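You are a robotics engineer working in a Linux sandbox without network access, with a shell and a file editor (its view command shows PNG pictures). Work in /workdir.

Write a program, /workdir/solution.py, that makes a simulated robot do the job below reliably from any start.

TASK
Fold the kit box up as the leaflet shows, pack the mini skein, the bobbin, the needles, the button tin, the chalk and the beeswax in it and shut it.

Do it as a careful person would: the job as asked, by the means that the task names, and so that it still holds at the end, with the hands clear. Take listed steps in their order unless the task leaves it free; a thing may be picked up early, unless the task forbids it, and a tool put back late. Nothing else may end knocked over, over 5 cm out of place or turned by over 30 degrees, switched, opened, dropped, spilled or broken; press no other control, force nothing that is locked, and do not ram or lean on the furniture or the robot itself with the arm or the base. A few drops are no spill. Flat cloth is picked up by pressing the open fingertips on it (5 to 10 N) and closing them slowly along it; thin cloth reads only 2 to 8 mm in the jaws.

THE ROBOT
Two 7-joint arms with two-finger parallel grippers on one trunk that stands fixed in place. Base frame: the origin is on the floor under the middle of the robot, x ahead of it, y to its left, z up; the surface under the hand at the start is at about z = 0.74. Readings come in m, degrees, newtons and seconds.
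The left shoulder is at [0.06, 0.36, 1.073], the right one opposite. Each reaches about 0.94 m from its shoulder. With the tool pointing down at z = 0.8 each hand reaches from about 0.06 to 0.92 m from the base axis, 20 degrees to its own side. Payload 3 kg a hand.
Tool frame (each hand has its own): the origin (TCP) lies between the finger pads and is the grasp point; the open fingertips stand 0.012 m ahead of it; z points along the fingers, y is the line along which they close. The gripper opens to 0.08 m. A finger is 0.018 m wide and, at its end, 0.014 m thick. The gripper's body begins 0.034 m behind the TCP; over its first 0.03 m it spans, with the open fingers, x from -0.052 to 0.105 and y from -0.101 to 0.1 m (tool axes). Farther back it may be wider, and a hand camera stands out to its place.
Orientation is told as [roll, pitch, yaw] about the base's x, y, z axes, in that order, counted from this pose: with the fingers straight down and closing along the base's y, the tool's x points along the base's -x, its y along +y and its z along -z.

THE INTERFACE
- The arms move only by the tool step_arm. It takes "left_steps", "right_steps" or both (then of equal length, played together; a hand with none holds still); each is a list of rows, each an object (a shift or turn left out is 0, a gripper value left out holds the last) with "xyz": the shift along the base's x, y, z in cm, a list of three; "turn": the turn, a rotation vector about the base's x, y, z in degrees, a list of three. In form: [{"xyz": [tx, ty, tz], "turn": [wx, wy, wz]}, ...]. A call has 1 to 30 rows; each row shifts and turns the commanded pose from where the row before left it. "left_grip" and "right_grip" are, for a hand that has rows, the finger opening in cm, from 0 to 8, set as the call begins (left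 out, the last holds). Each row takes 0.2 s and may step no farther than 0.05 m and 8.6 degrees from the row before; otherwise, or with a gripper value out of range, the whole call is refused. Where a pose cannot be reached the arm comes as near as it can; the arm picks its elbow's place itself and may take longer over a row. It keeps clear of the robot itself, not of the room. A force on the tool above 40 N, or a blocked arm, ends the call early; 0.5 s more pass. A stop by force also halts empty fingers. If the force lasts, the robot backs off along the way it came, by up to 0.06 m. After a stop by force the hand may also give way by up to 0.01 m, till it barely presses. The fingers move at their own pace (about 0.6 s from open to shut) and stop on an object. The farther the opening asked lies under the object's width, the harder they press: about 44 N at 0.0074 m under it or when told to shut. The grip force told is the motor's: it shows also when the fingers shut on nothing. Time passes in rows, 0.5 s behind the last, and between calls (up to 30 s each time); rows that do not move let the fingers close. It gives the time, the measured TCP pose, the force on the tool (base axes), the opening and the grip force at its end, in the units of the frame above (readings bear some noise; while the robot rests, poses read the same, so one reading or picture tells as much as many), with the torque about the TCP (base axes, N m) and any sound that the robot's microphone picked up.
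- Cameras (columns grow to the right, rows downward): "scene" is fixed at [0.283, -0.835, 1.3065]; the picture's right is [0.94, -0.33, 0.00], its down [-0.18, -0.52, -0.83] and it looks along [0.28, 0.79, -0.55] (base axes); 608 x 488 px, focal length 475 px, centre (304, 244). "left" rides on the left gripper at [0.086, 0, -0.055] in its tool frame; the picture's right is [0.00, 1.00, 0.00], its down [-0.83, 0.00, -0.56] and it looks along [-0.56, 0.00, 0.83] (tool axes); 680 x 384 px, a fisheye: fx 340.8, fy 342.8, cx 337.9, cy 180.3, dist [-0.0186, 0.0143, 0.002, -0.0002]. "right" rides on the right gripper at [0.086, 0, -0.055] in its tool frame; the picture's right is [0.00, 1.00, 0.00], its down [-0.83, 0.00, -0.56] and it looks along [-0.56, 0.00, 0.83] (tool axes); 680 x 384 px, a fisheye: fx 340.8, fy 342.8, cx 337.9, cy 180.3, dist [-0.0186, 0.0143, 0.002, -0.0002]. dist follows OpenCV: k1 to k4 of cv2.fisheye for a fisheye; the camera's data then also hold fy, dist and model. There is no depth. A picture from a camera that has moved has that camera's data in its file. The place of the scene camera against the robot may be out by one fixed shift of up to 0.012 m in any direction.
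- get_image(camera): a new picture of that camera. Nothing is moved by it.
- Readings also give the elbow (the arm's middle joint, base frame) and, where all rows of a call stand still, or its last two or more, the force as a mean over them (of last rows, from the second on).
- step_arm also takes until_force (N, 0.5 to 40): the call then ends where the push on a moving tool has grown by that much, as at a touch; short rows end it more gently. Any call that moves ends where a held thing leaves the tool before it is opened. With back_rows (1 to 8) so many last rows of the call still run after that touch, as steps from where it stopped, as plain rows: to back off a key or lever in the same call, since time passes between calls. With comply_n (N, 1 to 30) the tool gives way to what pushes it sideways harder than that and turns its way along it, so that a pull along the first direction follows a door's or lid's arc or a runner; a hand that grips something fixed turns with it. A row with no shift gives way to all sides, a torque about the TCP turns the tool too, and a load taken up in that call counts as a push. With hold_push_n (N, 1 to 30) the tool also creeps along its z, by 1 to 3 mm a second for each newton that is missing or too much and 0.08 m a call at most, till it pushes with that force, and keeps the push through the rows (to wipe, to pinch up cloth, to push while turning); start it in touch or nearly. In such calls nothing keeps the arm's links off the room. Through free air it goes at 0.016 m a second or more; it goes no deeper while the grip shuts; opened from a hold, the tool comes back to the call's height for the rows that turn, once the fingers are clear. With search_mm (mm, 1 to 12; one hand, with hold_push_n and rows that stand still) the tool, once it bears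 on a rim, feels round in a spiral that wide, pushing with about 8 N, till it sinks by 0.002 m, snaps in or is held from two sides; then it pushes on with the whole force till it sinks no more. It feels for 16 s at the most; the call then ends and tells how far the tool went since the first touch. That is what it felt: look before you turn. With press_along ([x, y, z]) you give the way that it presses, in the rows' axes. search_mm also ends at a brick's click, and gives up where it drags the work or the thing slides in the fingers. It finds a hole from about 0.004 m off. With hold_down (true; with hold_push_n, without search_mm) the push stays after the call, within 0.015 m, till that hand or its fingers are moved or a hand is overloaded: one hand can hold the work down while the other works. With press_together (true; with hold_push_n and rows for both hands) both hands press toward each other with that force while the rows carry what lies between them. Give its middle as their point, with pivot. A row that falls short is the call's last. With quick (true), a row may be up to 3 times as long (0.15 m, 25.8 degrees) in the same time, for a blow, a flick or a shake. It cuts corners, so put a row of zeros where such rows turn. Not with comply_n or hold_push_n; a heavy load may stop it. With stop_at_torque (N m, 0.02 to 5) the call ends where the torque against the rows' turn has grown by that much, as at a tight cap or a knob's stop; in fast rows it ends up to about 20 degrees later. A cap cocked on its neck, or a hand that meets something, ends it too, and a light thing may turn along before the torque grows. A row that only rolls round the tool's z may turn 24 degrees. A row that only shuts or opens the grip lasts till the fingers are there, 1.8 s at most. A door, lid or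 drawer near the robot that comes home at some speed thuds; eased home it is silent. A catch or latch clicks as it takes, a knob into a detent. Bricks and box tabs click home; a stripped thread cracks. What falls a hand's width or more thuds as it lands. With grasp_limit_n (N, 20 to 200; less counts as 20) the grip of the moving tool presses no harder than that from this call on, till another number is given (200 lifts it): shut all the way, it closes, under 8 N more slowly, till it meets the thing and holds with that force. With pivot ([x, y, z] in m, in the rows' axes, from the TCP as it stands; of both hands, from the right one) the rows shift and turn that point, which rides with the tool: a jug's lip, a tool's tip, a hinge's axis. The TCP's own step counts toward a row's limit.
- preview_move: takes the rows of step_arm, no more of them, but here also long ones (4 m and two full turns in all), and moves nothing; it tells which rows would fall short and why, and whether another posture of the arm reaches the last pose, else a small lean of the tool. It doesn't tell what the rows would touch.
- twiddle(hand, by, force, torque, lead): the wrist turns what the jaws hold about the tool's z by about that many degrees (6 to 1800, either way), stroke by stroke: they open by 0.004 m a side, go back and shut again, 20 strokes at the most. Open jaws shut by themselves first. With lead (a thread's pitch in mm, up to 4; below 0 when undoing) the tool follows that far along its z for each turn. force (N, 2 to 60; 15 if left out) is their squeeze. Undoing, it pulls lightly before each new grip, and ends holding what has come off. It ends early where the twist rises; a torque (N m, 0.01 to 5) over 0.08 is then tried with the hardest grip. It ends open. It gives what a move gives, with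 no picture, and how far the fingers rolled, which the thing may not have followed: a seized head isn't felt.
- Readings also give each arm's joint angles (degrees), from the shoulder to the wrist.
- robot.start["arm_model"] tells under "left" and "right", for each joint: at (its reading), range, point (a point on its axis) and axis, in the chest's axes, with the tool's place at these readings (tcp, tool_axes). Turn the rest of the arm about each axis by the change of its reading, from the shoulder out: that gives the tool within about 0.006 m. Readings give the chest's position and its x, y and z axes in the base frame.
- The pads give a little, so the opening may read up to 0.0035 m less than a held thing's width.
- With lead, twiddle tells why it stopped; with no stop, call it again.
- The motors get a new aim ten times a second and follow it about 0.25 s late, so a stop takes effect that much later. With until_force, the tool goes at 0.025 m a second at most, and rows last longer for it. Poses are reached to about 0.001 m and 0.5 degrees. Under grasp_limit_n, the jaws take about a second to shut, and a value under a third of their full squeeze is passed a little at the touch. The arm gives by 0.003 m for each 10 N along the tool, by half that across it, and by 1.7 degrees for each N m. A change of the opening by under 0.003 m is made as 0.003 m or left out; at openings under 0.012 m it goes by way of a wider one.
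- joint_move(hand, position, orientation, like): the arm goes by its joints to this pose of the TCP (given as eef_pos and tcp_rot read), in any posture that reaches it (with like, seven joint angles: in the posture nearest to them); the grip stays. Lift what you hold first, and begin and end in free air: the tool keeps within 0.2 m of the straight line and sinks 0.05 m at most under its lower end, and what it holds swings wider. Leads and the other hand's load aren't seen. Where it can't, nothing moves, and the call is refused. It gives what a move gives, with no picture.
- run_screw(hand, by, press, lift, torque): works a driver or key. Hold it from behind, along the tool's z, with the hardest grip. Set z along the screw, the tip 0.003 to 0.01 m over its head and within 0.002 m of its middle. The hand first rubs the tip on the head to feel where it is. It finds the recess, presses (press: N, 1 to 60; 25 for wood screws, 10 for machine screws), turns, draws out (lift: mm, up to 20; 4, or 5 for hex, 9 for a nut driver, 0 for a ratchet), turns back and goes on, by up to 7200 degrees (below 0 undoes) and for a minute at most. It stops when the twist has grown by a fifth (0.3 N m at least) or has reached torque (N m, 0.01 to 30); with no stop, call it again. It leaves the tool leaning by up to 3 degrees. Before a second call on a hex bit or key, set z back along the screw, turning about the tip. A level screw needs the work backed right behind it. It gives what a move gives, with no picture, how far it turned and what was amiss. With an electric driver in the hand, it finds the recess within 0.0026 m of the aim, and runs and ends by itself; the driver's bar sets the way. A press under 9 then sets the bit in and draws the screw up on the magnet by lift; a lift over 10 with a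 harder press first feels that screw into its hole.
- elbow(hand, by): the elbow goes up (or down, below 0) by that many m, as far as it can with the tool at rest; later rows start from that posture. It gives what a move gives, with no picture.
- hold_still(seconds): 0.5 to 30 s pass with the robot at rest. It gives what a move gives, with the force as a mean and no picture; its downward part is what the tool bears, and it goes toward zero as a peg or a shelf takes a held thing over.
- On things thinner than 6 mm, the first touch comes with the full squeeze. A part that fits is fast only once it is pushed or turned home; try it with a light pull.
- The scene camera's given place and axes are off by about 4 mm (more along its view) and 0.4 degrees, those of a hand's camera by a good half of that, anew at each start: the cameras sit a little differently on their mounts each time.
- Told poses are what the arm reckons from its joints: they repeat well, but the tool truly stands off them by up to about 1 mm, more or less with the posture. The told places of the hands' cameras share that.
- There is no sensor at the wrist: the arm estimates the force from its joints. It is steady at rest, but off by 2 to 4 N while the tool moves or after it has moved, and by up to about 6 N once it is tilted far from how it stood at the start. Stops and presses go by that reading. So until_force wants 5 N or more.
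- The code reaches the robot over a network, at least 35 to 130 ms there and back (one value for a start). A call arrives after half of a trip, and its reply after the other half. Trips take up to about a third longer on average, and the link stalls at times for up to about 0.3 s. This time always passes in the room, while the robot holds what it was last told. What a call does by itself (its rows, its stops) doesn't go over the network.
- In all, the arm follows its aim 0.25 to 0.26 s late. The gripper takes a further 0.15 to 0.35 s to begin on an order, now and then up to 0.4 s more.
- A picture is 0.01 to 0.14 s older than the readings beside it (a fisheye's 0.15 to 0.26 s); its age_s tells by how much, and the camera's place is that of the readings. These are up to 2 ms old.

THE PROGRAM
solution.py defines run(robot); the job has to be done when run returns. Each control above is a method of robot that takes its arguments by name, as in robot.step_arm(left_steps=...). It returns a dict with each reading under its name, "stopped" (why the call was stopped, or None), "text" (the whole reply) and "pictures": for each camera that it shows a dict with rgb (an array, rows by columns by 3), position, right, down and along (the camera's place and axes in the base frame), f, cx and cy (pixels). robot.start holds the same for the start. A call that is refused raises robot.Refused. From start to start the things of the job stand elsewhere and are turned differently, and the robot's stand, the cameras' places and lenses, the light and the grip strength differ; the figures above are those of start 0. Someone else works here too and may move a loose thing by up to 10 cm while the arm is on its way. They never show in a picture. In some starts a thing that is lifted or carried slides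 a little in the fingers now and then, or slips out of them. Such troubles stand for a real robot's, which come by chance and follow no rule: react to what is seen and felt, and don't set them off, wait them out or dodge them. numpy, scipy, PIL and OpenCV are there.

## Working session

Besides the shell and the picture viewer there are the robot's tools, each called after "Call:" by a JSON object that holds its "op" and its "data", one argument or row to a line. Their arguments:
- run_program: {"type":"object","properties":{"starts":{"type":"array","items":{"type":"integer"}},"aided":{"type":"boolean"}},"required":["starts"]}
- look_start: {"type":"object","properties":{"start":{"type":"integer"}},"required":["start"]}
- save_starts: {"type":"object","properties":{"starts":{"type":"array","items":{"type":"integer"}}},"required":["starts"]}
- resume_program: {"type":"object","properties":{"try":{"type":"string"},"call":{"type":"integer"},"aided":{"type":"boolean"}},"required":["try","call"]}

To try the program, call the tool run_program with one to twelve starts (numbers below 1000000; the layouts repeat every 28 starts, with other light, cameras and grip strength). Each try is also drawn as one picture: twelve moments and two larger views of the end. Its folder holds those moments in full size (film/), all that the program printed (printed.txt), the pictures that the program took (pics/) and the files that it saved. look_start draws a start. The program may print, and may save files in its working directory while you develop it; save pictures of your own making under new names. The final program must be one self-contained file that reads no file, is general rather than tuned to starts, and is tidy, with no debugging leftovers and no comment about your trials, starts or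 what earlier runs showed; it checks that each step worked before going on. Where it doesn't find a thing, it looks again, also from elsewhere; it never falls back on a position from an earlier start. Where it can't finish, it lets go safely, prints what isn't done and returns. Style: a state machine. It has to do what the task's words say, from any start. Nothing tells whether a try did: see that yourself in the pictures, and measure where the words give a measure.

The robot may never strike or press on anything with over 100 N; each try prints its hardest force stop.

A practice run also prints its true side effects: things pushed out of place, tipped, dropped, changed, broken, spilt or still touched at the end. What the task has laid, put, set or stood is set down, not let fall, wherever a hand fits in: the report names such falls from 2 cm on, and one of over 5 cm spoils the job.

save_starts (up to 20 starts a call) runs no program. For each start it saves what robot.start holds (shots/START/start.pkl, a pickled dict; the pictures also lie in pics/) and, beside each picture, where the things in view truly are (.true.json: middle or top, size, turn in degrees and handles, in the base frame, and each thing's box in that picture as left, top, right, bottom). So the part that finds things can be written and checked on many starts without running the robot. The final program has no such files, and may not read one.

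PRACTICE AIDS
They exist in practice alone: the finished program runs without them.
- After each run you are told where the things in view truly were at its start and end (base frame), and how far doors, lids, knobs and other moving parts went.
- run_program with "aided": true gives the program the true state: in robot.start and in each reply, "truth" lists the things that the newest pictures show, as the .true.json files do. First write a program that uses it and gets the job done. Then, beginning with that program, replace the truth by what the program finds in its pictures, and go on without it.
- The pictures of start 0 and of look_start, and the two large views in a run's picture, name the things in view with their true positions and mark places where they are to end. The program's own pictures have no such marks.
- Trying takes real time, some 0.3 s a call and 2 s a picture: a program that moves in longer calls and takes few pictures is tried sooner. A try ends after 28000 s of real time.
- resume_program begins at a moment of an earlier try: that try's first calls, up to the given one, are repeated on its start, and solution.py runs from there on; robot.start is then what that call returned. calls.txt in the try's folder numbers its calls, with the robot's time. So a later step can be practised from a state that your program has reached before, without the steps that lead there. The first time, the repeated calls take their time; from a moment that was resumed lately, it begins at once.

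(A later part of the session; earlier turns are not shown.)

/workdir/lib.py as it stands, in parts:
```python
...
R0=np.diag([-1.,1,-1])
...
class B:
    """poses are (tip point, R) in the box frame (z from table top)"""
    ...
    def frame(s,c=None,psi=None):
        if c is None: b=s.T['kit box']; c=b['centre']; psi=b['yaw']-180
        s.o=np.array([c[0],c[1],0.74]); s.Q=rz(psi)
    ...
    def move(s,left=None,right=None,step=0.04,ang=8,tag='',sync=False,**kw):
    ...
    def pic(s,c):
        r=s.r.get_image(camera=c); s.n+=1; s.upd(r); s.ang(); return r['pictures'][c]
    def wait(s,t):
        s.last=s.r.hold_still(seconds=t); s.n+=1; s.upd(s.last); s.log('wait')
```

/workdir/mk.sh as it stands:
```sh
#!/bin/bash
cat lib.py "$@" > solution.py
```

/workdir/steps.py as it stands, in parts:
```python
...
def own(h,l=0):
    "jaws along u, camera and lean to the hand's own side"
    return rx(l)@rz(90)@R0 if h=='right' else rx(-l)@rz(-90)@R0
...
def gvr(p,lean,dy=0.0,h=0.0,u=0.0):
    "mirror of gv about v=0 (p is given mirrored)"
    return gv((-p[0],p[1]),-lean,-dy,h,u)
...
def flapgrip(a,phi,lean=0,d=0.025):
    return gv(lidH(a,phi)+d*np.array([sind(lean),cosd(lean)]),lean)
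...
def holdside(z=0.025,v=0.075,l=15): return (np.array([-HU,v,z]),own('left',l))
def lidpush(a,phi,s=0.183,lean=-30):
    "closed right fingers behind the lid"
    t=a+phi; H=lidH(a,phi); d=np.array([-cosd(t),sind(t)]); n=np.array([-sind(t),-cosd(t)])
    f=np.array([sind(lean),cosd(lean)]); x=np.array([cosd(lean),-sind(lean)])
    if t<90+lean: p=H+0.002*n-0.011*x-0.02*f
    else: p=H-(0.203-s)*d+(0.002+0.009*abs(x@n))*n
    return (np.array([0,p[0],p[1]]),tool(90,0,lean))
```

Call:
{"op": "resume_program", "data": {
  "try": "052_start5",
  "call": 216,
  "aided": true
}}

```text
start 5: the program ran to its end; ended at 695 s after 19 calls; force stops 0; side effects: none; picture: runs/053_start5/film.png
truly, at the start (base frame, m): kit box middle [0.52, -0.049, 0.741], turned -178.0 degrees; mini skein middle [0.419, 0.186, 0.75], turned 85.0 degrees; kit box inside top [0.52, -0.051, 0.743], turned -178.0 degrees; bobbin middle [0.54, 0.451, 0.75], turned 163.0 degrees; needles middle [0.577, 0.351, 0.748], turned 84.0 degrees; button tin middle [0.641, 0.221, 0.749], turned 156.0 degrees; chalk middle [0.461, 0.264, 0.748], turned 158.0 degrees; beeswax middle [0.628, 0.452, 0.748], turned 153.0 degrees; kit box front wall middle [0.516, 0.084, 0.741], turned to -0.0 degrees (shut 90.0, open 0.0); kit box wall top middle [0.516, 0.114, 0.741], turned to -0.0 degrees (shut 90.0, open 0.0); kit box inner wall middle [0.515, 0.143, 0.741], turned to 0.0 degrees (shut 90.0, open 0.0); kit box left front ear middle [0.644, 0.087, 0.741], turned to -0.0 degrees (shut 90.0, open 0.0); kit box left side middle [0.648, -0.046, 0.741], turned to 0.0 degrees (shut 90.0, open 0.0); kit box right front ear middle [0.389, 0.08, 0.741], turned to -0.0 degrees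 (shut 90.0, open 0.0); kit box right side middle [0.392, -0.053, 0.741], turned to 0.0 degrees (shut 90.0, open 0.0); kit box back wall middle [0.524, -0.182, 0.741], turned to -0.0 degrees (shut 90.0, open 0.0)
truly, at the end (base frame, m): kit box middle [0.522, 0.054, 0.741], turned -178.0 degrees; mini skein middle [0.419, 0.186, 0.75], turned 85.0 degrees; bobbin middle [0.54, 0.451, 0.75], turned 163.0 degrees; needles middle [0.577, 0.351, 0.748], turned 84.0 degrees; button tin middle [0.641, 0.221, 0.749], turned 156.0 degrees; chalk middle [0.461, 0.264, 0.748], turned 158.0 degrees; beeswax middle [0.628, 0.452, 0.748], turned 153.0 degrees; kit box wall top middle [0.517, 0.157, 0.796], turned to 73.6 degrees (shut 90.0, open 0.0); kit box front wall middle [0.517, 0.161, 0.768], turned to 89.7 degrees (shut 90.0, open 0.0); kit box lid middle [0.523, 0.027, 0.849], turned to 63.8 degrees (shut 90.0, open 0.0); kit box right lid wing middle [0.426, 0.037, 0.833], turned to 90.7 degrees (shut 90.0, open 0.0); kit box left lid wing middle [0.618, 0.046, 0.833], turned to 92.9 degrees (shut 90.0, open 0.0); kit box right side middle [0.421, 0.05, 0.768], turned to 90.0 degrees (shut 90.0, open 0.0); kit box left side middle [0.624, 0.058, 0.768], turned to 89.5 degrees (shut 90.0, open 0.0); kit box back wall middle [0.527, -0.056, 0.768], turned to 83.5 degrees (shut 90.0, open 0.0); kit box leaflet middle [0.901, -0.031, 0.873], turned -82.0 degrees
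truly, parts that move: kit box front wall turns from 90 (shut) to 0 (open) degrees: -0 at the start, -0 to 89.7 on the way, 89.7 at the end; kit box wall top turns from 90 (shut) to 0 (open) degrees: -0 at the start, -0 to 74.3 on the way, 73.6 at the end; kit box inner wall turns from 90 (shut) to 0 (open) degrees: 0 at the start, 0 to 105.3 on the way, 105.3 at the end; kit box left front ear turns from 90 (shut) to 0 (open) degrees: -0 at the start, -0 to -0 on the way, -0 at the end; kit box left side turns from 90 (shut) to 0 (open) degrees: 0 at the start, 0 to 89.5 on the way, 89.5 at the end; kit box right front ear turns from 90 (shut) to 0 (open) degrees: -0 at the start, -0 to -0 on the way, -0 at the end; kit box right side turns from 90 (shut) to 0 (open) degrees: 0 at the start, 0 to 90.1 on the way, 90 at the end; kit box back wall turns from 90 (shut) to 0 (open) degrees: -0 at the start, -0 to 90.5 on the way, 83.5 at the end
#1 at L -0.4,124.2,75.1 F-2,-1,3 || 0,1,1 y-178 t0 LS=89 RS=90 LBE=91 RBE=92 FW=90 WT=74 IW=105 BW=90 LID=69 LW=93 RW=91
[0.2239, 0.31, 1.3511]
#2 73 R 0.3,-51.5,73.3 F-1.2,-0.8,2.3 || 0,4,1 y-178 t0 LS=89 RS=90 LBE=91 RBE=92 FW=90 WT=74 IW=105 BW=90 LID=72 LW=93 RW=91
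#3 tuck L -0.2,102.4,75.0 F-1.1,0.2,3.6 || 0,4,1 y-178 t0 LS=89 RS=90 LBE=91 RBE=92 FW=90 WT=74 IW=105 BW=90 LID=72 LW=93 RW=91
#4 76 R 0.0,-50.2,70.4 F0.4,-2.5,2.4 || 0,4,1 y-178 t0 LS=89 RS=90 LBE=91 RBE=92 FW=90 WT=74 IW=105 BW=90 LID=75 LW=93 RW=91
#5 78 R 0.3,-50.4,67.8 F0.1,-3.0,3.7 || 0,4,1 y-178 t0 LS=89 RS=90 LBE=91 RBE=92 FW=90 WT=74 IW=105 BW=90 LID=78 LW=93 RW=91
#6 80 R 0.3,-49.4,66.5 F-0.7,-3.7,5.0 || 0,4,1 y-178 t0 LS=89 RS=90 LBE=91 RBE=92 FW=90 WT=74 IW=105 BW=90 LID=79 LW=93 RW=91
#7 away L -1.3,199.8,160.6 F-0,-2,2 || 0,4,1 y-178 t0 LS=89 RS=90 LBE=91 RBE=92 FW=90 WT=74 IW=105 BW=90 LID=80 LW=93 RW=91
#8 84 R 0.2,-48.8,62.0 F0.1,-0.9,2.9 || 0,4,1 y-178 t0 LS=89 RS=90 LBE=91 RBE=92 FW=90 WT=74 IW=105 BW=90 LID=84 LW=93 RW=91
#9 88 R 0.4,-48.1,58.7 F0.3,-1.4,2.4 || 0,4,1 y-178 t0 LS=89 RS=90 LBE=91 RBE=92 FW=90 WT=74 IW=105 BW=90 LID=88 LW=93 RW=91
#10 90 R 0.3,-48.5,57.0 F-1.1,-1.3,1.5 || 0,4,1 y-178 t0 LS=89 RS=90 LBE=90 RBE=92 FW=90 WT=74 IW=105 BW=90 LID=91 LW=93 RW=91
#11 92 R 0.1,-48.2,56.2 F-0.6,-1.3,3.9 || 0,4,1 y-178 t0 LS=89 RS=90 LBE=91 RBE=92 FW=90 WT=74 IW=105 BW=90 LID=91 LW=93 RW=91
#12 94 R 0.2,-48.1,56.1 F-1.0,-3.1,8.8 || 0,4,1 y-178 t0 LS=89 RS=90 LBE=91 RBE=92 FW=90 WT=74 IW=105 BW=90 LID=91 LW=93 RW=91
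#13 wait L -0.5,199.9,160.4 F-0.0,-2.5,2.8 R 0.3,-47.9,56.1 F-0.6,-2.8,8.6 || 0,4,1 y-178 t0 LS=90 RS=90 LBE=91 RBE=92 FW=90 WT=74 IW=105 BW=90 LID=91 LW=93 RW=91
     || 0,4,1 y-178 t0 LS=90 RS=90 LBE=91 RBE=92 FW=90 WT=74 IW=105 BW=90 LID=91 LW=93 RW=91
     || 0,4,1 y-178 t0 LS=90 RS=90 FW=90 WT=74 BW=90 LID=91 LW=93 RW=91
#16 off R 0.6,-48.3,73.2 F-1,-2,1 || 0,4,1 y-178 t0 LS=90 RS=90 FW=90 WT=74 BW=86 LID=78 LW=93 RW=91
#17 off R 100.8,-247.7,253.1 F-1,-1,0 || 0,4,1 y-178 t0 LS=90 RS=90 FW=90 WT=74 BW=84 LID=64 LW=93 RW=91
#18 wait L -0.2,199.7,160.3 F-1.0,-1.8,2.4 R 99.9,-248.3,253.3 F-1.2,-0.8,0.6 || 0,4,1 y-178 t0 LS=90 RS=90 FW=90 WT=74 BW=84 LID=64 LW=93 RW=91
     || 0,4,1 y-178 t0 LS=90 RS=90 FW=90 WT=74 BW=84 LID=64 LW=93 RW=91
```

```bash
cd /workdir
for r in 039 041 042 045; do echo "== $r"; sed -n '/^def main/,$p' runs/${r}_start5/solution.py; done; cat runs/045_start5/printed.txt | cut -c1-200; tail -4 runs/041_start5/printed.txt | cut -c1-200; tail -2 runs/041_start5/calls.txt
```

```text
== 039
def main(robot):
    b=B(robot); b.frame([0.5225,0.028],2)
    p,R=flapgrip(0,0)
    b.move(right=[(p+[0,-0.01,0.05],R),(p+[0,-0.01,0],R)],right_grip=8,step=0.02)
    b.move(right=[(p,R)]*6,right_grip=0,tag='pinch')
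    for a0,a1 in((0,20),(20,50),(50,90)):
        b.move(right=[flapgrip(a,8*min(1,a/10)) for a in np.linspace(a0,a1,8)[1:]]+[flapgrip(a1,8)]*2,step=0.02,tag=f'a{a1}')
    b.pic('scene'); b.wait(3)
    b.move(right=[flapgrip(a,0) for a in np.linspace(85,0,16)]+[flapgrip(0,0)]*2,step=0.02,tag='down')
    b.wait(3)
    b.move(right=[(p,R)]*4,right_grip=8,tag='open')
    b.move(right=[(p+[0,-0.01,0.2],R)],step=0.02,tag='up'); b.wait(5); b.pic('scene')
== 041
def main(robot):
    b=B(robot); b.frame()
    panel(b,1,'right',0.097,0.045,-0.26,False,163,3); b.pic('scene')
== 042
def main(robot):
    b=B(robot); b.frame()
    b.move(left=[(np.array([-0.1,-0.2,0.12]),holdside()[1]),holdside(0.1),holdside()],right=[gvr((0.41,0.1),0,0.04),gvr((0.41,0.015),0,0.04)],left_grip=4,right_grip=8,tag='at')
    b.move(left=[holdside()]*4,left_grip=0,tag='pinch')
    H=0.362
    W=[gvr((H+0.045*cosd(A)-0.001,max(0.004,0.045*sind(A)-0.015)),0,0.04) for A in (45,50,60,70,80)]
    b.move(right=W,step=0.008,tag='up')
    r=0.034
    W=[gvr((H+r*cosd(A)-0.0005*sind(A),0.0015+r*sind(A)-0.0005*cosd(A)),0,0.04) for A in np.linspace(90,160,8)]
    b.move(right=W+W[-1:]*2,step=0.008,tag='over'); b.wait(3)
    p,R=flapgrip(0,0)
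    b.move(right=W[::-1]+[(p,R)],step=0.02,tag='release'); b.pic('right')
    b.move(right=[(p,R)]*5,right_grip=0,tag='pinch')
    b.move(right=[flapgrip(a,8*min(1,a/10),a) for a in np.linspace(0,40,9)[1:]]+[flapgrip(40,8,40)]*2,step=0.02,tag='a40')
    b.wait(2)
    b.move(right=[flapgrip(a,3,a) for a in (35,30,25,20)],step=0.02,tag='a20')
    b.move(right=[flapgrip(20,3,20)]*3+[flapgrip(20,3,20,0.09)],right_grip=4,tag='free')
    b.pic('scene')
    p,R=lidpush(10,0)
    b.move(right=[(p+[0,-0.03,0.14],R),(p+[0,-0.03,0],R),(p,R)],right_grip=0,tag='under')
    b.move(right=[lidpush(a,5) for a in range(10,91,10)],step=0.02,tag='90'); b.pic('scene')
    b.move(right=[lidpush(90,f,np.interp(f,[10,40],[0.183,0.14])) for f in (10,20,30,40,40,40)],step=0.02,tag='130'); b.pic('scene')
    b.move(left=[holdside()]*3+[holdside(0.07,0.1),holdside(0.12,0.25)],left_grip=4,tag='free')
    for f in (50,60,70,75,80,85,90):
        b.move(right=[lidpush(90,f,0.14,np.interp(f,[40,90],[-30,-10]))]*3,step=0.01,tag=f'{f}')
    b.wait(10); b.pic('scene')
    p,R=b.ctip('right')
    b.move(right=[(p+[0,-0.05,0.15],R)],tag='off'); b.wait(2); b.wait(10); b.pic('scene')
== 045
def main(robot):
    b=B(robot); b.frame([0.5232,0.032],2.2)
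    p,R=flapgrip(0,0)
    b.move(right=[(p,R)]*5,right_grip=0,tag='pinch')
    G=lambda a:flapgrip(a,0,min(a,20+0.42*a),0.026)
    b.move(right=[G(a) for a in np.linspace(0,75,16)[1:]]+[G(75)]*2,step=0.02,tag='a75')
    b.wait(10)
    b.move(right=[G(a) for a in np.linspace(70,30,9)],step=0.02,tag='a30')
    b.move(right=[G(30)]*3+[flapgrip(30,0,20,0.09)],right_grip=4,tag='free')
    b.pic('scene')
    p,R=lidpush(7,0)
    b.move(right=[(p+[0,-0.05,0.2],R),(p+[0,-0.05,0.01],R),(p+[0,0,0.01],R)],right_grip=0,tag='under')
    b.move(right=[lidpush(a,3) for a in range(15,46,10)],step=0.02,tag='45')
    b.move(right=[lidpush(a,3) for a in range(55,86,10)],step=0.02,tag='90')
    b.move(right=[lidpush(88,3,s,-35) for s in (0.16,0.1,0.035,0.035,0.035)],step=0.02,tag='low'); b.pic('scene')
    for f in (15,30,45,60):
        b.move(right=[lidpush(93,f,0.035,-35)]*3,step=0.005,tag=f'{f}')
    b.pic('scene')
#1 pinch R -0.3,-362.1,25.7 F0.1,-2.0,0.7 w2.5 || -0,0,2 y-178 t0 LS=89 RS=90 LBE=90 RBE=92 FW=90 WT=75 IW=104 LW=93 RW=91 FL=90
#3 a75 R -0.6,-151.8,263.7 F-1.8,-4.5,1.3 w2.5 || -0,1,2 y-178 t0 LS=89 RS=90 LBE=90 RBE=92 FW=90 WT=75 IW=104 BW=67 LID=11 LW=93 RW=91 FL=64
#4 wait L -101.5,75.2,24.8 F-1.7,0.0,2.7 w2.5 R -0.6,-151.8,263.7 F-1.8,-4.5,1.3 w2.5 || -0,1,2 y-178 t0 LS=89 RS=90 LBE=90 RBE=92 FW=90 WT=74 IW=104 BW=67 LID=11 LW=93 RW=91 FL=64
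#5 a30 R -0.7,-314.8,151.4 F-1,-3,1 w2.5 || -0,0,2 y-178 t0 LS=89 RS=90 LBE=90 RBE=92 FW=90 WT=74 IW=104 BW=27 LID=4 LW=93 RW=91 FL=89
#6 free R -0.5,-296.8,213.5 F-1,-2,1 w39.5 || -0,0,2 y-178 t0 LS=89 RS=90 LBE=90 RBE=92 FW=90 WT=74 IW=104 BW=6 LW=93 RW=91 FL=89
     || -0,0,2 y-178 t0 LS=89 RS=90 RBE=92 FW=90 WT=74 IW=104 BW=6 LW=93 RW=91 FL=89
#8 under R 0.4,-361.2,17.8 F1,-1,1 || -0,1,2 y-178 t0 LS=89 RS=90 RBE=92 FW=90 WT=74 IW=104 BW=8 LW=93 RW=91 FL=89
#9 45 R -0.2,-282.0,165.9 F0,-5,3 || -0,1,2 y-178 t0 LS=89 RS=90 RBE=92 FW=90 WT=74 IW=104 BW=41 LID=7 LW=93 RW=91 FL=89
#10 90 R 0.6,-127.5,236.6 F1,-1,0 || -0,0,2 y-178 t0 LS=89 RS=90 RBE=92 FW=90 WT=74 IW=104 BW=79 LID=11 LW=93 RW=91 FL=89
#11 low R 0.3,-117.7,88.8 F-0.4,-2.2,0.5 || 1,1,2 y-177 t0 RS=90 LBE=90 RBE=92 FW=90 WT=74 IW=104 BW=85 LID=8 LW=93 RW=91 FL=89
     || 1,1,2 y-177 t0 LS=89 RS=90 LBE=90 RBE=92 FW=90 WT=74 IW=104 BW=85 LID=8 LW=93 RW=91 FL=89
#13 15 R 0.3,-102.2,89.3 F0.8,-4.1,0.8 || 1,2,1 y-177 t0 LS=89 RS=90 LBE=91 RBE=92 FW=90 WT=74 IW=104 BW=90 LID=14 LW=93 RW=91 FL=89
#14 30 R 0.9,-91.7,86.2 F2.0,-4.8,0.1 || 1,3,2 y-177 t0 LS=89 RS=90 LBE=92 RBE=92 FW=90 WT=74 IW=104 BW=91 LID=28 LW=93 RW=91 FL=89
#15 45 R 0.9,-81.6,80.2 F0.7,-4.9,0.8 || 1,3,2 y-177 t0 LS=89 RS=90 LBE=92 RBE=92 FW=90 WT=74 IW=104 BW=90 LID=45 LW=93 RW=91 FL=89
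#16 60 R 2.4,-79.1,79.5 F-2.5,-11.6,19.4 || 2,5,1 y-176 t0 LS=89 RS=90 LBE=97 RBE=97 FW=90 WT=74 IW=104 BW=91 LID=45 LW=93 RW=91 FL=89
     || 2,5,1 y-176 t0 LS=89 RS=90 LBE=97 RBE=97 FW=90 WT=74 IW=104 BW=91 LID=45 LW=93 RW=91 FL=89
#8 wait L -107.4,-259.6,0.5 F-6.5,-1.0,8.8 w80.1 R 75.0,-259.9,13.7 F4.1,-4.0,3.5 w79.5 || 0,0,2 y-177 t0 RS=90 LBE=90 RBE=92 LW=161 RW=91 FL=45
#9 back L -119.7,-258.2,80.8 F0,-2,1 w80.1 R 129.6,-260.0,99.6 F-0,-2,-0 w79.5 || -1,1,1 y-178 t0 RS=90 LBE=90 RBE=92 LW=93 RW=91 FL=45
#10 wait L -119.7,-258.7,81.2 F0.2,-2.2,1.2 w80.1 R 129.7,-260.0,99.4 F-0.2,-2.1,0.5 w79.5 || -1,1,1 y-178 t0 RS=90 LBE=90 RBE=92 LW=93 RW=91 FL=45
     || -1,1,1 y-178 t0 RS=90 LBE=90 RBE=92 LW=93 RW=91 FL=45
187 574.9 s hold_still
188 575.0 s get_image
```

```bash
cd /workdir; cat > e.py <<'E'
def main(robot):
    b=B(robot); b.frame(); print(b.o)
    fe=lambda v,z,l=25:(np.array([0,v,z]),own('left',l))
    p,R=flapgrip(0,0)
    b.move(left=[(np.array([-0.1,-0.2,0.12]),own('left')),fe(0.15,0.12,0),fe(0.14,0.1,10)],right=[(p+[0,-0.01,0.08],R),(p+[0,-0.01,0],R)],left_grip=0,right_grip=8,tag='at')
    b.last=robot.elbow(hand='left',by=0.1); print(b.last['left_elbow'])
    b.move(left=[fe(0.14,0.04),fe(0.117,0.04)],right=[(p,R)]*6,right_grip=0,tag='pinch'); print(b.last['left_elbow'])
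    G=lambda a:flapgrip(a,0,max(0,a-45),0.026)
    b.move(right=[G(a) for a in np.linspace(0,45,10)[1:]],step=0.02,tag='a45')
    b.move(right=[G(a) for a in np.linspace(45,90,10)[1:]]+[G(90)]*2,step=0.02,tag='a90')
    b.wait(10)
    b.move(right=[G(a) for a in np.linspace(85,40,10)],step=0.02,tag='a40')
    b.move(right=[G(40)]*3+[flapgrip(40,0,0,0.09)],right_grip=5,tag='free')
    b.pic('scene'); b.wait(3)
    a0=b.A['BW']
    p,R=lidpush(a0-3,0,lean=-35)
    b.move(right=[(p+[0,-0.06,0.15],R),(p+[0,-0.06,0.0],R),(p,R)],right_grip=0,tag='under')
    b.move(right=[lidpush(a,3,lean=-35) for a in np.linspace(a0,85,7)],step=0.02,tag='90')
    b.move(right=[lidpush(88,3,s,-35) for s in (0.16,0.1,0.055,0.055,0.055)],step=0.02,tag='low')
    for f in (10,20,30,40,50,56):
        b.move(right=[lidpush(91,f,0.055,np.interp(f,[10,50],[-35,-10]))]*2,step=0.005,tag=f'{f}')
    b.pic('scene'); b.pic('left')
E
./mk.sh steps.py e.py
```

```text
(no output)
```

Call:
{"op": "resume_program", "data": {
  "try": "041_start5",
  "call": 188,
  "aided": true
}}

```text
start 5: the program ran to its end; ended at 579 s after 1 calls; force stops 2, the hardest at 44 N; side effects: none; picture: runs/054_start5/film.png
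truly, at the start (base frame, m): kit box middle [0.52, -0.049, 0.741], turned -178.0 degrees; mini skein middle [0.419, 0.186, 0.75], turned 85.0 degrees; kit box inside top [0.52, -0.051, 0.743], turned -178.0 degrees; bobbin middle [0.54, 0.451, 0.75], turned 163.0 degrees; needles middle [0.577, 0.351, 0.748], turned 84.0 degrees; button tin middle [0.641, 0.221, 0.749], turned 156.0 degrees; chalk middle [0.461, 0.264, 0.748], turned 158.0 degrees; beeswax middle [0.628, 0.452, 0.748], turned 153.0 degrees; kit box front wall middle [0.516, 0.084, 0.741], turned to -0.0 degrees (shut 90.0, open 0.0); kit box wall top middle [0.516, 0.114, 0.741], turned to -0.0 degrees (shut 90.0, open 0.0); kit box inner wall middle [0.515, 0.143, 0.741], turned to 0.0 degrees (shut 90.0, open 0.0); kit box left front ear middle [0.644, 0.087, 0.741], turned to -0.0 degrees (shut 90.0, open 0.0); kit box left side middle [0.648, -0.046, 0.741], turned to 0.0 degrees (shut 90.0, open 0.0); kit box right front ear middle [0.389, 0.08, 0.741], turned to -0.0 degrees (shut 90.0, open 0.0); kit box right side middle [0.392, -0.053, 0.741], turned to 0.0 degrees (shut 90.0, open 0.0); kit box back wall middle [0.524, -0.182, 0.741], turned to -0.0 degrees (shut 90.0, open 0.0)
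truly, at the end (base frame, m): kit box middle [0.523, 0.032, 0.741], turned -178.0 degrees; mini skein middle [0.419, 0.186, 0.75], turned 85.0 degrees; kit box inside top [0.523, 0.03, 0.743], turned -178.0 degrees; bobbin middle [0.54, 0.451, 0.75], turned 163.0 degrees; needles middle [0.577, 0.351, 0.748], turned 84.0 degrees; button tin middle [0.641, 0.221, 0.749], turned 156.0 degrees; chalk middle [0.461, 0.264, 0.748], turned 158.0 degrees; beeswax middle [0.628, 0.452, 0.748], turned 153.0 degrees; kit box right lid wing middle [0.436, -0.237, 0.763], turned to 90.9 degrees (shut 90.0, open 0.0); kit box left lid wing middle [0.628, -0.229, 0.763], turned to 93.1 degrees (shut 90.0, open 0.0); kit box lid flap middle [0.537, -0.346, 0.757], turned to 45.4 degrees (shut 90.0, open 0.0); kit box lid middle [0.532, -0.229, 0.742], turned to -0.0 degrees (shut 90.0, open 0.0); kit box right back ear middle [0.454, -0.073, 0.768], turned to 92.1 degrees (shut 90.0, open 0.0); kit box back wall middle [0.528, -0.101, 0.742], turned to 0.0 degrees (shut 90.0, open 0.0); kit box left back ear middle [0.599, -0.068, 0.768], turned to 90.4 degrees (shut 90.0, open 0.0); kit box right side middle [0.421, 0.028, 0.768], turned to 89.7 degrees (shut 90.0, open 0.0)
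truly, parts that move: kit box front wall turns from 90 (shut) to 0 (open) degrees: -0 at the start, -0.1 to 90.8 on the way, 89.7 at the end; kit box wall top turns from 90 (shut) to 0 (open) degrees: -0 at the start, -0 to 80.6 on the way, 74.7 at the end; kit box inner wall turns from 90 (shut) to 0 (open) degrees: 0 at the start, 0 to 132.9 on the way, 104.3 at the end; kit box left front ear turns from 90 (shut) to 0 (open) degrees: -0 at the start, -0.3 to 156.7 on the way, 89.6 at the end; kit box left side turns from 90 (shut) to 0 (open) degrees: 0 at the start, 0 to 134.5 on the way, 89.5 at the end; kit box right front ear turns from 90 (shut) to 0 (open) degrees: -0 at the start, -6.2 to 159 on the way, 89.6 at the end; kit box right side turns from 90 (shut) to 0 (open) degrees: 0 at the start, -0.1 to 138.7 on the way, 89.7 at the end; kit box back wall turns from 90 (shut) to 0 (open) degrees: -0 at the start, -0.6 to 1.7 on the way, 0 at the end
[0.523 0.032 0.74 ]
#1 at L -107.5,-229.7,102.7 F-2,-2,2 R 56.6,-325.5,104.0 F-2,-2,0 w79.5 [left hand out of reach, approached as far as the arm can: row 7 (row 7: the arm would meet the other arm; short by 0.004 m and 4.0 degrees)] || 0,0,1 y-178 t0 RS=90 LBE=90 RBE=92 LW=93 RW=91 FL=45
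DONE early
```

```bash
cd /workdir; python3 - <<'E'
s=open('e.py').read()
s=s.replace("""own('left')),fe(0.15,0.12,0),fe(0.14,0.1,10)],right=[(p+[0,-0.01,0.08],R),(p+[0,-0.01,0],R)],left_grip=0,right_grip=8,tag='at')""","""own('left')),fe(0.15,0.12,0),fe(0.14,0.1,10)],left_grip=0,tag='at')
    b.move(right=[(p+[0,-0.01,0.08],R),(p+[0,-0.01,0],R)],right_grip=8,tag='at')""")
open('e.py','w').write(s)
E
./mk.sh steps.py e.py
```

```text
(no output)
```

Call:
{"op": "resume_program", "data": {
  "try": "041_start5",
  "call": 188,
  "aided": true
}}

```text
start 5: the program ran to its end; ended at 578 s after 1 calls; force stops 0; side effects: none; picture: runs/055_start5/film.png
truly, at the start (base frame, m): kit box middle [0.52, -0.049, 0.741], turned -178.0 degrees; mini skein middle [0.419, 0.186, 0.75], turned 85.0 degrees; kit box inside top [0.52, -0.051, 0.743], turned -178.0 degrees; bobbin middle [0.54, 0.451, 0.75], turned 163.0 degrees; needles middle [0.577, 0.351, 0.748], turned 84.0 degrees; button tin middle [0.641, 0.221, 0.749], turned 156.0 degrees; chalk middle [0.461, 0.264, 0.748], turned 158.0 degrees; beeswax middle [0.628, 0.452, 0.748], turned 153.0 degrees; kit box front wall middle [0.516, 0.084, 0.741], turned to -0.0 degrees (shut 90.0, open 0.0); kit box wall top middle [0.516, 0.114, 0.741], turned to -0.0 degrees (shut 90.0, open 0.0); kit box inner wall middle [0.515, 0.143, 0.741], turned to 0.0 degrees (shut 90.0, open 0.0); kit box left front ear middle [0.644, 0.087, 0.741], turned to -0.0 degrees (shut 90.0, open 0.0); kit box left side middle [0.648, -0.046, 0.741], turned to 0.0 degrees (shut 90.0, open 0.0); kit box right front ear middle [0.389, 0.08, 0.741], turned to -0.0 degrees (shut 90.0, open 0.0); kit box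 right side middle [0.392, -0.053, 0.741], turned to 0.0 degrees (shut 90.0, open 0.0); kit box back wall middle [0.524, -0.182, 0.741], turned to -0.0 degrees (shut 90.0, open 0.0)
truly, at the end (base frame, m): kit box middle [0.523, 0.032, 0.741], turned -178.0 degrees; mini skein middle [0.419, 0.186, 0.75], turned 85.0 degrees; kit box inside top [0.523, 0.03, 0.743], turned -178.0 degrees; needles middle [0.577, 0.351, 0.748], turned 84.0 degrees; beeswax middle [0.628, 0.452, 0.748], turned 153.0 degrees; kit box left lid wing middle [0.628, -0.229, 0.763], turned to 93.1 degrees (shut 90.0, open 0.0); kit box right lid wing middle [0.436, -0.237, 0.763], turned to 90.9 degrees (shut 90.0, open 0.0); kit box right back ear middle [0.454, -0.073, 0.768], turned to 92.1 degrees (shut 90.0, open 0.0); kit box lid middle [0.532, -0.229, 0.742], turned to -0.0 degrees (shut 90.0, open 0.0); kit box back wall middle [0.528, -0.101, 0.742], turned to 0.0 degrees (shut 90.0, open 0.0); kit box left back ear middle [0.599, -0.068, 0.768], turned to 90.4 degrees (shut 90.0, open 0.0); kit box lid flap middle [0.537, -0.346, 0.757], turned to 45.4 degrees (shut 90.0, open 0.0); kit box right side middle [0.421, 0.028, 0.768], turned to 89.7 degrees (shut 90.0, open 0.0); kit box left side middle [0.624, 0.036, 0.768], turned to 89.4 degrees (shut 90.0, open 0.0); kit box leaflet middle [0.901, -0.031, 0.873], turned -82.0 degrees; kit box wall top middle [0.519, 0.135, 0.795], turned to 74.6 degrees (shut 90.0, open 0.0)
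truly, parts that move: kit box front wall turns from 90 (shut) to 0 (open) degrees: -0 at the start, -0 to -0 on the way, -0 at the end; kit box wall top turns from 90 (shut) to 0 (open) degrees: -0 at the start, -0 to 74.6 on the way, 74.6 at the end; kit box inner wall turns from 90 (shut) to 0 (open) degrees: 0 at the start, 0 to 0 on the way, 0 at the end; kit box left front ear turns from 90 (shut) to 0 (open) degrees: -0 at the start, -0 to -0 on the way, -0 at the end; kit box left side turns from 90 (shut) to 0 (open) degrees: 0 at the start, 0 to 89.4 on the way, 89.4 at the end; kit box right front ear turns from 90 (shut) to 0 (open) degrees: -0 at the start, -0 to -0 on the way, -0 at the end; kit box right side turns from 90 (shut) to 0 (open) degrees: 0 at the start, 0 to 89.7 on the way, 89.7 at the end; kit box back wall turns from 90 (shut) to 0 (open) degrees: -0 at the start, -0 to -0 on the way, 0 at the end
[0.523 0.032 0.74 ]
#1 at L -103.4,-213.0,113.0 F0,-2,2 [left hand out of reach, approached as far as the arm can: row 10 (row 10: the arm would meet the other arm; short by 0.003 m and 3.0 degrees)] || 0,0,1 y-178 t0 LS=89 RS=90 LBE=90 RBE=92 LW=93 RW=91 FL=45
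DONE early
```

```bash
cd /workdir; python3 - <<'E'
s=open('e.py').read()
s=s.replace("""[(np.array([-0.1,-0.2,0.12]),own('left')),fe(0.15,0.12,0)""","""[(np.array([-0.12,-0.25,0.12]),R0),(np.array([-0.1,0,0.12]),R0),fe(0.15,0.12,0)""")
open('e.py','w').write(s)
E
./mk.sh steps.py e.py
```

```text
(no output)
```

Call:
{"op": "resume_program", "data": {
  "try": "041_start5",
  "call": 188,
  "aided": true
}}

```text
start 5: the program ran to its end; ended at 576 s after 1 calls; force stops 0; side effects: none; picture: runs/056_start5/film.png
truly, at the start (base frame, m): kit box middle [0.52, -0.049, 0.741], turned -178.0 degrees; mini skein middle [0.419, 0.186, 0.75], turned 85.0 degrees; kit box inside top [0.52, -0.051, 0.743], turned -178.0 degrees; bobbin middle [0.54, 0.451, 0.75], turned 163.0 degrees; needles middle [0.577, 0.351, 0.748], turned 84.0 degrees; button tin middle [0.641, 0.221, 0.749], turned 156.0 degrees; chalk middle [0.461, 0.264, 0.748], turned 158.0 degrees; beeswax middle [0.628, 0.452, 0.748], turned 153.0 degrees; kit box front wall middle [0.516, 0.084, 0.741], turned to -0.0 degrees (shut 90.0, open 0.0); kit box wall top middle [0.516, 0.114, 0.741], turned to -0.0 degrees (shut 90.0, open 0.0); kit box inner wall middle [0.515, 0.143, 0.741], turned to 0.0 degrees (shut 90.0, open 0.0); kit box left front ear middle [0.644, 0.087, 0.741], turned to -0.0 degrees (shut 90.0, open 0.0); kit box left side middle [0.648, -0.046, 0.741], turned to 0.0 degrees (shut 90.0, open 0.0); kit box right front ear middle [0.389, 0.08, 0.741], turned to -0.0 degrees (shut 90.0, open 0.0); kit box right side middle [0.392, -0.053, 0.741], turned to 0.0 degrees (shut 90.0, open 0.0); kit box back wall middle [0.524, -0.182, 0.741], turned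 to -0.0 degrees (shut 90.0, open 0.0)
truly, at the end (base frame, m): kit box middle [0.523, 0.032, 0.741], turned -178.0 degrees; kit box inside top [0.523, 0.03, 0.743], turned -178.0 degrees; needles middle [0.577, 0.351, 0.748], turned 84.0 degrees; beeswax middle [0.628, 0.452, 0.748], turned 153.0 degrees; kit box left lid wing middle [0.628, -0.229, 0.763], turned to 93.1 degrees (shut 90.0, open 0.0); kit box right lid wing middle [0.436, -0.237, 0.763], turned to 90.9 degrees (shut 90.0, open 0.0); kit box lid middle [0.532, -0.229, 0.742], turned to -0.0 degrees (shut 90.0, open 0.0); kit box right back ear middle [0.454, -0.073, 0.768], turned to 92.1 degrees (shut 90.0, open 0.0); kit box left back ear middle [0.599, -0.068, 0.768], turned to 90.4 degrees (shut 90.0, open 0.0); kit box lid flap middle [0.537, -0.346, 0.757], turned to 45.4 degrees (shut 90.0, open 0.0); kit box back wall middle [0.528, -0.101, 0.742], turned to 0.0 degrees (shut 90.0, open 0.0); kit box right side middle [0.421, 0.028, 0.768], turned to 89.7 degrees (shut 90.0, open 0.0); kit box left side middle [0.624, 0.036, 0.768], turned to 89.4 degrees (shut 90.0, open 0.0); kit box leaflet middle [0.901, -0.031, 0.873], turned -82.0 degrees; kit box wall top middle [0.519, 0.135, 0.795], turned to 74.6 degrees (shut 90.0, open 0.0); kit box inner wall middle [0.519, 0.131, 0.77], turned to 104.4 degrees (shut 90.0, open 0.0)
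truly, parts that move: kit box front wall turns from 90 (shut) to 0 (open) degrees: -0 at the start, -0 to -0 on the way, -0 at the end; kit box wall top turns from 90 (shut) to 0 (open) degrees: -0 at the start, -0 to 74.6 on the way, 74.6 at the end; kit box inner wall turns from 90 (shut) to 0 (open) degrees: 0 at the start, 0 to 104.4 on the way, 104.4 at the end; kit box left front ear turns from 90 (shut) to 0 (open) degrees: -0 at the start, -0 to -0 on the way, -0 at the end; kit box left side turns from 90 (shut) to 0 (open) degrees: 0 at the start, 0 to 89.4 on the way, 89.4 at the end; kit box right front ear turns from 90 (shut) to 0 (open) degrees: -0 at the start, -0 to -0 on the way, -0 at the end; kit box right side turns from 90 (shut) to 0 (open) degrees: 0 at the start, 0 to 89.7 on the way, 89.7 at the end; kit box back wall turns from 90 (shut) to 0 (open) degrees: -0 at the start, -0 to -0 on the way, 0 at the end
[0.523 0.032 0.74 ]
#1 at L -119.5,-238.2,120.3 F-2,-2,2 [left hand out of reach, approached as far as the arm can: row 3 (row 3: the arm would meet the other arm; short by 0.024 m and 0.0 degrees)] || 0,0,1 y-178 t0 LS=89 RS=90 LBE=90 RBE=92 LW=93 RW=91 FL=45
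DONE early
```

```bash
cd /workdir; python3 - <<'E'
s=open('e.py').read()
s=s.replace("""    b.move(left=[(np.array([-0.12,-0.25,0.12]),R0),(np.array([-0.1,0,0.12]),R0),fe(0.15,0.12,0)""","""    b.move(left=[(np.array([-0.1,-0.2,0.12]),holdside()[1]),holdside(0.1)],right=[gvr((0.41,0.1),0,0.04)],left_grip=4,right_grip=8,tag='at')
    b.move(left=[fe(0.15,0.12,0)""")
open('e.py','w').write(s)
E
./mk.sh steps.py e.py
```

```text
(no output)
```

Call:
{"op": "resume_program", "data": {
  "try": "041_start5",
  "call": 188,
  "aided": true
}}

```text
start 5: the program ran to its end; ended at 634 s after 23 calls; force stops 0; side effects: none; picture: runs/057_start5/film.png
truly, at the start (base frame, m): kit box middle [0.52, -0.049, 0.741], turned -178.0 degrees; mini skein middle [0.419, 0.186, 0.75], turned 85.0 degrees; kit box inside top [0.52, -0.051, 0.743], turned -178.0 degrees; bobbin middle [0.54, 0.451, 0.75], turned 163.0 degrees; needles middle [0.577, 0.351, 0.748], turned 84.0 degrees; button tin middle [0.641, 0.221, 0.749], turned 156.0 degrees; chalk middle [0.461, 0.264, 0.748], turned 158.0 degrees; beeswax middle [0.628, 0.452, 0.748], turned 153.0 degrees; kit box front wall middle [0.516, 0.084, 0.741], turned to -0.0 degrees (shut 90.0, open 0.0); kit box wall top middle [0.516, 0.114, 0.741], turned to -0.0 degrees (shut 90.0, open 0.0); kit box inner wall middle [0.515, 0.143, 0.741], turned to 0.0 degrees (shut 90.0, open 0.0); kit box left front ear middle [0.644, 0.087, 0.741], turned to -0.0 degrees (shut 90.0, open 0.0); kit box left side middle [0.648, -0.046, 0.741], turned to 0.0 degrees (shut 90.0, open 0.0); kit box right front ear middle [0.389, 0.08, 0.741], turned to -0.0 degrees (shut 90.0, open 0.0); kit box right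 side middle [0.392, -0.053, 0.741], turned to 0.0 degrees (shut 90.0, open 0.0); kit box back wall middle [0.524, -0.182, 0.741], turned to -0.0 degrees (shut 90.0, open 0.0)
truly, at the end (base frame, m): kit box middle [0.524, 0.031, 0.741], turned -178.0 degrees; mini skein middle [0.419, 0.186, 0.75], turned 85.0 degrees; kit box inside top [0.524, 0.029, 0.743], turned -178.0 degrees; needles middle [0.577, 0.351, 0.748], turned 84.0 degrees; button tin middle [0.641, 0.221, 0.749], turned 156.0 degrees; chalk middle [0.461, 0.264, 0.748], turned 158.0 degrees; kit box wall top middle [0.52, 0.134, 0.796], turned to 73.5 degrees (shut 90.0, open 0.0); kit box front wall middle [0.52, 0.138, 0.768], turned to 89.7 degrees (shut 90.0, open 0.0); kit box inner wall middle [0.52, 0.131, 0.77], turned to 105.5 degrees (shut 90.0, open 0.0); kit box right front ear middle [0.448, 0.132, 0.768], turned to 89.6 degrees (shut 90.0, open 0.0); kit box left front ear middle [0.593, 0.137, 0.768], turned to 89.6 degrees (shut 90.0, open 0.0); kit box right back ear middle [0.455, -0.074, 0.768], turned to 91.8 degrees (shut 90.0, open 0.0); kit box left back ear middle [0.6, -0.069, 0.768], turned to 90.1 degrees (shut 90.0, open 0.0); kit box back wall middle [0.529, -0.1, 0.752], turned to 23.8 degrees (shut 90.0, open 0.0); kit box right side middle [0.422, 0.027, 0.768], turned to 89.6 degrees (shut 90.0, open 0.0); kit box left side middle [0.626, 0.035, 0.768], turned to 89.4 degrees (shut 90.0, open 0.0)
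truly, parts that move: kit box front wall turns from 90 (shut) to 0 (open) degrees: -0 at the start, -0 to 89.7 on the way, 89.7 at the end; kit box wall top turns from 90 (shut) to 0 (open) degrees: -0 at the start, -0 to 74.6 on the way, 73.5 at the end; kit box inner wall turns from 90 (shut) to 0 (open) degrees: 0 at the start, 0 to 105.5 on the way, 105.5 at the end; kit box left front ear turns from 90 (shut) to 0 (open) degrees: -0 at the start, -0 to 89.6 on the way, 89.6 at the end; kit box left side turns from 90 (shut) to 0 (open) degrees: 0 at the start, 0 to 89.4 on the way, 89.4 at the end; kit box right front ear turns from 90 (shut) to 0 (open) degrees: -0 at the start, -0 to 89.6 on the way, 89.6 at the end; kit box right side turns from 90 (shut) to 0 (open) degrees: 0 at the start, 0 to 89.7 on the way, 89.6 at the end; kit box back wall turns from 90 (shut) to 0 (open) degrees: -0 at the start, -0 to 80 on the way, 23.8 at the end
RW=91 FL=45
#2 at L -0.5,139.4,100.0 F-1,-1,2 || 0,0,1 y-178 t0 LS=89 RS=90 FW=90 WT=75 IW=104 LW=93 RW=91 FL=45
#3 at R -0.3,-371.6,26.8 F-0,-2,1 w79.5 || 0,0,1 y-178 t0 LS=89 RS=90 FW=90 WT=75 IW=104 LW=93 RW=91 FL=45
[0.2179, 0.351, 1.3591]
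#4 pinch L -0.4,115.9,39.7 F-0.3,-0.6,2.9 R 0.0,-361.6,27.4 F0.5,-2.3,3.3 w2.8 || 2,1,6 y-178 t2 LS=89 RS=90 FW=90 WT=74 IW=105 BW=2 LW=93 RW=91 FL=90
[0.2871, 0.4059, 1.3039]
#5 a45 R -0.2,-287.6,207.8 F-1,-4,0 w2.5 || 2,-0,1 y-178 t0 LS=89 RS=90 RBE=92 FW=90 WT=74 IW=105 LID=7 LW=93 RW=91 FL=44
#6 a90 R -0.0,-87.4,274.6 F-1.7,-2.7,1.2 w2.8 || 1,-0,1 y-178 t0 LS=89 RS=90 FW=90 WT=74 IW=105 BW=80 LID=13 LW=93 RW=91 FL=43
#7 wait L -0.6,116.3,40.1 F-0.2,-1.7,2.7 R 0.0,-87.4,274.6 F-2.1,-3.0,0.9 w2.8 || 1,-0,1 y-178 t0 LS=89 RS=90 FW=90 WT=74 IW=105 BW=80 LID=13 LW=93 RW=91 FL=42
#8 a40 R 0.6,-302.3,191.1 F-1,-2,1 w2.8 || 1,1,3 y-178 t1 LS=89 RS=90 RBE=92 FW=90 WT=74 IW=106 LID=4 LW=93 RW=91 FL=50
#9 free R 0.4,-302.2,254.9 F-1,-2,0 w50.4 || 1,-1,1 y-178 t0 LS=89 RS=90 RBE=92 FW=90 WT=74 IW=106 LID=1 LW=93 RW=91 FL=47
     || 1,-1,1 y-178 t0 LS=89 RS=90 FW=90 WT=74 IW=106 LID=1 LW=93 RW=91 FL=47
#11 wait L -1.0,116.2,39.9 F-1.1,-1.0,2.2 R 0.4,-302.3,254.9 F-1.0,-1.8,-0.0 w50.4 || 1,-1,1 y-178 t0 LS=89 RS=90 FW=90 WT=74 IW=106 LID=1 LW=93 RW=91 FL=47
#12 under R 0.3,-169.0,228.3 F-0,-1,0 || 1,-1,1 y-178 t0 LS=89 RS=90 FW=90 WT=74 IW=106 LID=1 LW=93 RW=91 FL=47
#13 90 R 0.3,-126.1,236.7 F-0,-1,-0 || 1,-1,1 y-178 t0 LS=89 RS=90 RBE=92 FW=90 WT=74 IW=106 LID=1 LW=93 RW=91
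#14 low R -0.1,-115.3,109.3 F-0.2,-1.6,-0.1 || 1,-1,1 y-178 t0 LBE=90 RBE=92 FW=90 WT=74 IW=106 BW=24 LID=1 LW=93 RW=91
#15 10 R 0.4,-102.2,109.5 F0,-1,-1 || 1,-1,1 y-178 t0 LS=89 RS=90 LBE=90 RBE=92 FW=90 WT=74 IW=106 BW=24 LID=1
#16 20 R 0.8,-92.0,108.8 F-1,-2,0 || 1,-1,1 y-178 t0 LS=89 RS=90 LBE=90 RBE=92 FW=90 WT=74 IW=106 BW=24 LID=1
#17 30 R 0.4,-82.5,105.2 F0,-2,0 || 1,-1,1 y-178 t0 LS=89 RS=90 LBE=90 RBE=92 FW=90 WT=74 IW=106 BW=24 LID=1
#18 40 R 0.3,-73.8,100.4 F0,-2,0 || 1,-1,1 y-178 t0 LS=89 RS=90 LBE=90 RBE=92 FW=90 WT=74 IW=106 BW=24 LID=1
#19 50 R 0.5,-65.5,93.1 F-1,-2,1 || 1,-1,1 y-178 t0 LS=89 RS=90 LBE=90 RBE=92 FW=90 WT=74 IW=106 BW=24 LID=1
#20 56 R 0.3,-61.1,89.0 F-0,-1,1 || 1,-1,1 y-178 t0 LS=89 RS=90 LBE=90 RBE=92 FW=90 WT=74 IW=106 BW=24 LID=1
     || 1,-1,1 y-178 t0 LS=89 RS=90 LBE=90 RBE=92 FW=90 WT=74 IW=106 BW=24 LID=1 LW=93 RW=91
     || 1,-1,1 y-178 t0 LS=89 RS=90 LBE=90 RBE=92 FW=90 WT=74 IW=106 BW=24 LID=1 LW=93 RW=91 FL=47
```

```bash
cd /workdir; sed -n '199,201p' runs/057_start5/calls.txt; cat > e.py <<'E'
def main(robot):
    b=B(robot); b.frame([0.524,0.031],2.2)
    fe=lambda v,z,l=25:(np.array([0,v,z]),own('left',l))
    a0=24
    p,R=lidpush(a0-4,0,lean=-35)
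    b.move(right=[(p+[0,-0.09,0.17],R),(p+[0,-0.07,0.0],R),(p,R)],right_grip=0,tag='under')
    b.move(right=[lidpush(a,3,lean=-35) for a in np.linspace(a0,85,7)],step=0.02,tag='90')
    b.move(right=[lidpush(88,3,s,-35) for s in (0.16,0.1,0.055,0.055,0.055)],step=0.02,tag='low')
    for f in (10,20,30,40,50,56):
        b.move(right=[lidpush(91,f,0.055,np.interp(f,[10,50],[-35,-10]))]*2,step=0.005,tag=f'{f}')
    b.pic('scene'); b.pic('left')
E
./mk.sh steps.py e.py
```

```text
199 612.4 s get_image
200 616.0 s hold_still
201 620.3 s step_arm
```

Call:
{"op": "resume_program", "data": {
  "try": "057_start5",
  "call": 200,
  "aided": true
}}

```text
start 5: the program ran to its end; ended at 637 s after 11 calls; force stops 0; side effects: kit front is still touched; kit lid is still touched; picture: runs/058_start5/film.png
truly, at the start (base frame, m): kit box middle [0.52, -0.049, 0.741], turned -178.0 degrees; mini skein middle [0.419, 0.186, 0.75], turned 85.0 degrees; kit box inside top [0.52, -0.051, 0.743], turned -178.0 degrees; bobbin middle [0.54, 0.451, 0.75], turned 163.0 degrees; needles middle [0.577, 0.351, 0.748], turned 84.0 degrees; button tin middle [0.641, 0.221, 0.749], turned 156.0 degrees; chalk middle [0.461, 0.264, 0.748], turned 158.0 degrees; beeswax middle [0.628, 0.452, 0.748], turned 153.0 degrees; kit box front wall middle [0.516, 0.084, 0.741], turned to -0.0 degrees (shut 90.0, open 0.0); kit box wall top middle [0.516, 0.114, 0.741], turned to -0.0 degrees (shut 90.0, open 0.0); kit box inner wall middle [0.515, 0.143, 0.741], turned to 0.0 degrees (shut 90.0, open 0.0); kit box left front ear middle [0.644, 0.087, 0.741], turned to -0.0 degrees (shut 90.0, open 0.0); kit box left side middle [0.648, -0.046, 0.741], turned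 to 0.0 degrees (shut 90.0, open 0.0); kit box right front ear middle [0.389, 0.08, 0.741], turned to -0.0 degrees (shut 90.0, open 0.0); kit box right side middle [0.392, -0.053, 0.741], turned to 0.0 degrees (shut 90.0, open 0.0); kit box back wall middle [0.524, -0.182, 0.741], turned to -0.0 degrees (shut 90.0, open 0.0)
truly, at the end (base frame, m): kit box middle [0.524, 0.032, 0.741], turned -178.0 degrees; mini skein middle [0.419, 0.186, 0.75], turned 85.0 degrees; button tin middle [0.641, 0.221, 0.749], turned 156.0 degrees; chalk middle [0.461, 0.264, 0.748], turned 158.0 degrees; kit box wall top middle [0.52, 0.135, 0.796], turned to 73.3 degrees (shut 90.0, open 0.0); kit box front wall middle [0.52, 0.138, 0.768], turned to 89.7 degrees (shut 90.0, open 0.0); kit box inner wall middle [0.52, 0.131, 0.77], turned to 105.6 degrees (shut 90.0, open 0.0); kit box lid middle [0.525, 0.011, 0.85], turned to 56.1 degrees (shut 90.0, open 0.0); kit box back wall middle [0.528, -0.074, 0.768], turned to 90.5 degrees (shut 90.0, open 0.0); kit box left back ear middle [0.6, -0.068, 0.768], turned to 90.7 degrees (shut 90.0, open 0.0); kit box right back ear middle [0.456, -0.073, 0.768], turned to 91.8 degrees (shut 90.0, open 0.0); kit box left lid wing middle [0.62, 0.029, 0.835], turned to 93.0 degrees (shut 90.0, open 0.0); kit box right lid wing middle [0.427, 0.021, 0.835], turned to 90.8 degrees (shut 90.0, open 0.0); kit box left side middle [0.626, 0.036, 0.768], turned to 89.3 degrees (shut 90.0, open 0.0); kit box right side middle [0.422, 0.028, 0.768], turned to 89.6 degrees (shut 90.0, open 0.0); kit box leaflet middle [0.901, -0.031, 0.873], turned -82.0 degrees
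truly, parts that move: kit box front wall turns from 90 (shut) to 0 (open) degrees: -0 at the start, -0 to 90.4 on the way, 89.7 at the end; kit box wall top turns from 90 (shut) to 0 (open) degrees: -0 at the start, -0 to 74.6 on the way, 73.3 at the end; kit box inner wall turns from 90 (shut) to 0 (open) degrees: 0 at the start, 0 to 105.6 on the way, 105.6 at the end; kit box left front ear turns from 90 (shut) to 0 (open) degrees: -0 at the start, -0 to -0 on the way, -0 at the end; kit box left side turns from 90 (shut) to 0 (open) degrees: 0 at the start, 0 to 89.4 on the way, 89.3 at the end; kit box right front ear turns from 90 (shut) to 0 (open) degrees: -0 at the start, -0 to -0 on the way, -0 at the end; kit box right side turns from 90 (shut) to 0 (open) degrees: 0 at the start, 0 to 89.7 on the way, 89.6 at the end; kit box back wall turns from 90 (shut) to 0 (open) degrees: -0 at the start, -0 to 90.5 on the way, 90.5 at the end
#1 under R -0.3,-344.8,64.3 F0,-3,0 || 0,1,1 y-178 t0 LS=89 RS=90 FW=90 WT=74 IW=106 BW=28 LID=2 LW=93 RW=91 FL=47
#2 90 R -0.3,-126.5,237.0 F1,-1,-0 || 0,0,2 y-178 t0 LS=89 RS=90 FW=90 WT=73 IW=106 BW=80 LID=9 LW=93 RW=91 FL=47
#3 low R 0.1,-116.6,109.3 F0.5,-1.8,0.5 || 0,1,1 y-178 t0 LBE=90 RBE=92 FW=90 WT=73 IW=106 BW=85 LID=8 LW=93 RW=91 FL=47
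#4 10 R 0.1,-103.1,110.2 F-0,-3,1 || 0,1,1 y-178 t0 LBE=90 RBE=92 FW=90 WT=73 IW=106 BW=90 LID=10 LW=93 RW=91 FL=47
#5 20 R 0.3,-93.7,109.7 F-0,-4,1 || 0,1,2 y-178 t0 LBE=90 RBE=92 FW=90 WT=73 IW=106 BW=90 LID=18 LW=93 RW=91 FL=47
#6 30 R 0.1,-84.1,106.5 F-0,-4,2 || 0,2,2 y-178 t0 RS=90 LBE=91 RBE=92 FW=90 WT=73 IW=106 BW=90 LID=28 LW=93 RW=91
#7 40 R 0.1,-74.6,101.4 F-0,-3,2 || 0,1,1 y-178 t0 LS=89 LBE=91 RBE=92 FW=90 WT=73 IW=106 BW=90 LID=39 LW=93 RW=91
#8 50 R 0.7,-66.9,94.7 F1,-3,2 || 0,1,1 y-178 t0 LBE=91 RBE=92 FW=90 WT=73 IW=106 BW=90 LID=49 LW=93 RW=91 FL=47
#9 56 R 0.2,-62.1,89.1 F-1,-3,2 || 0,1,1 y-178 t0 LBE=91 RBE=92 FW=90 WT=73 IW=106 BW=90 LID=56 LW=93 RW=91 FL=47
     || 0,1,1 y-178 t0 LS=89 LBE=91 RBE=92 FW=90 WT=73 IW=106 BW=90 LID=56 LW=93 RW=91 FL=47
     || 0,1,1 y-178 t0 LS=89 RS=90 LBE=91 RBE=92 FW=90 WT=73 IW=106 BW=90 LID=56 LW=93 RW=91 FL=47
```

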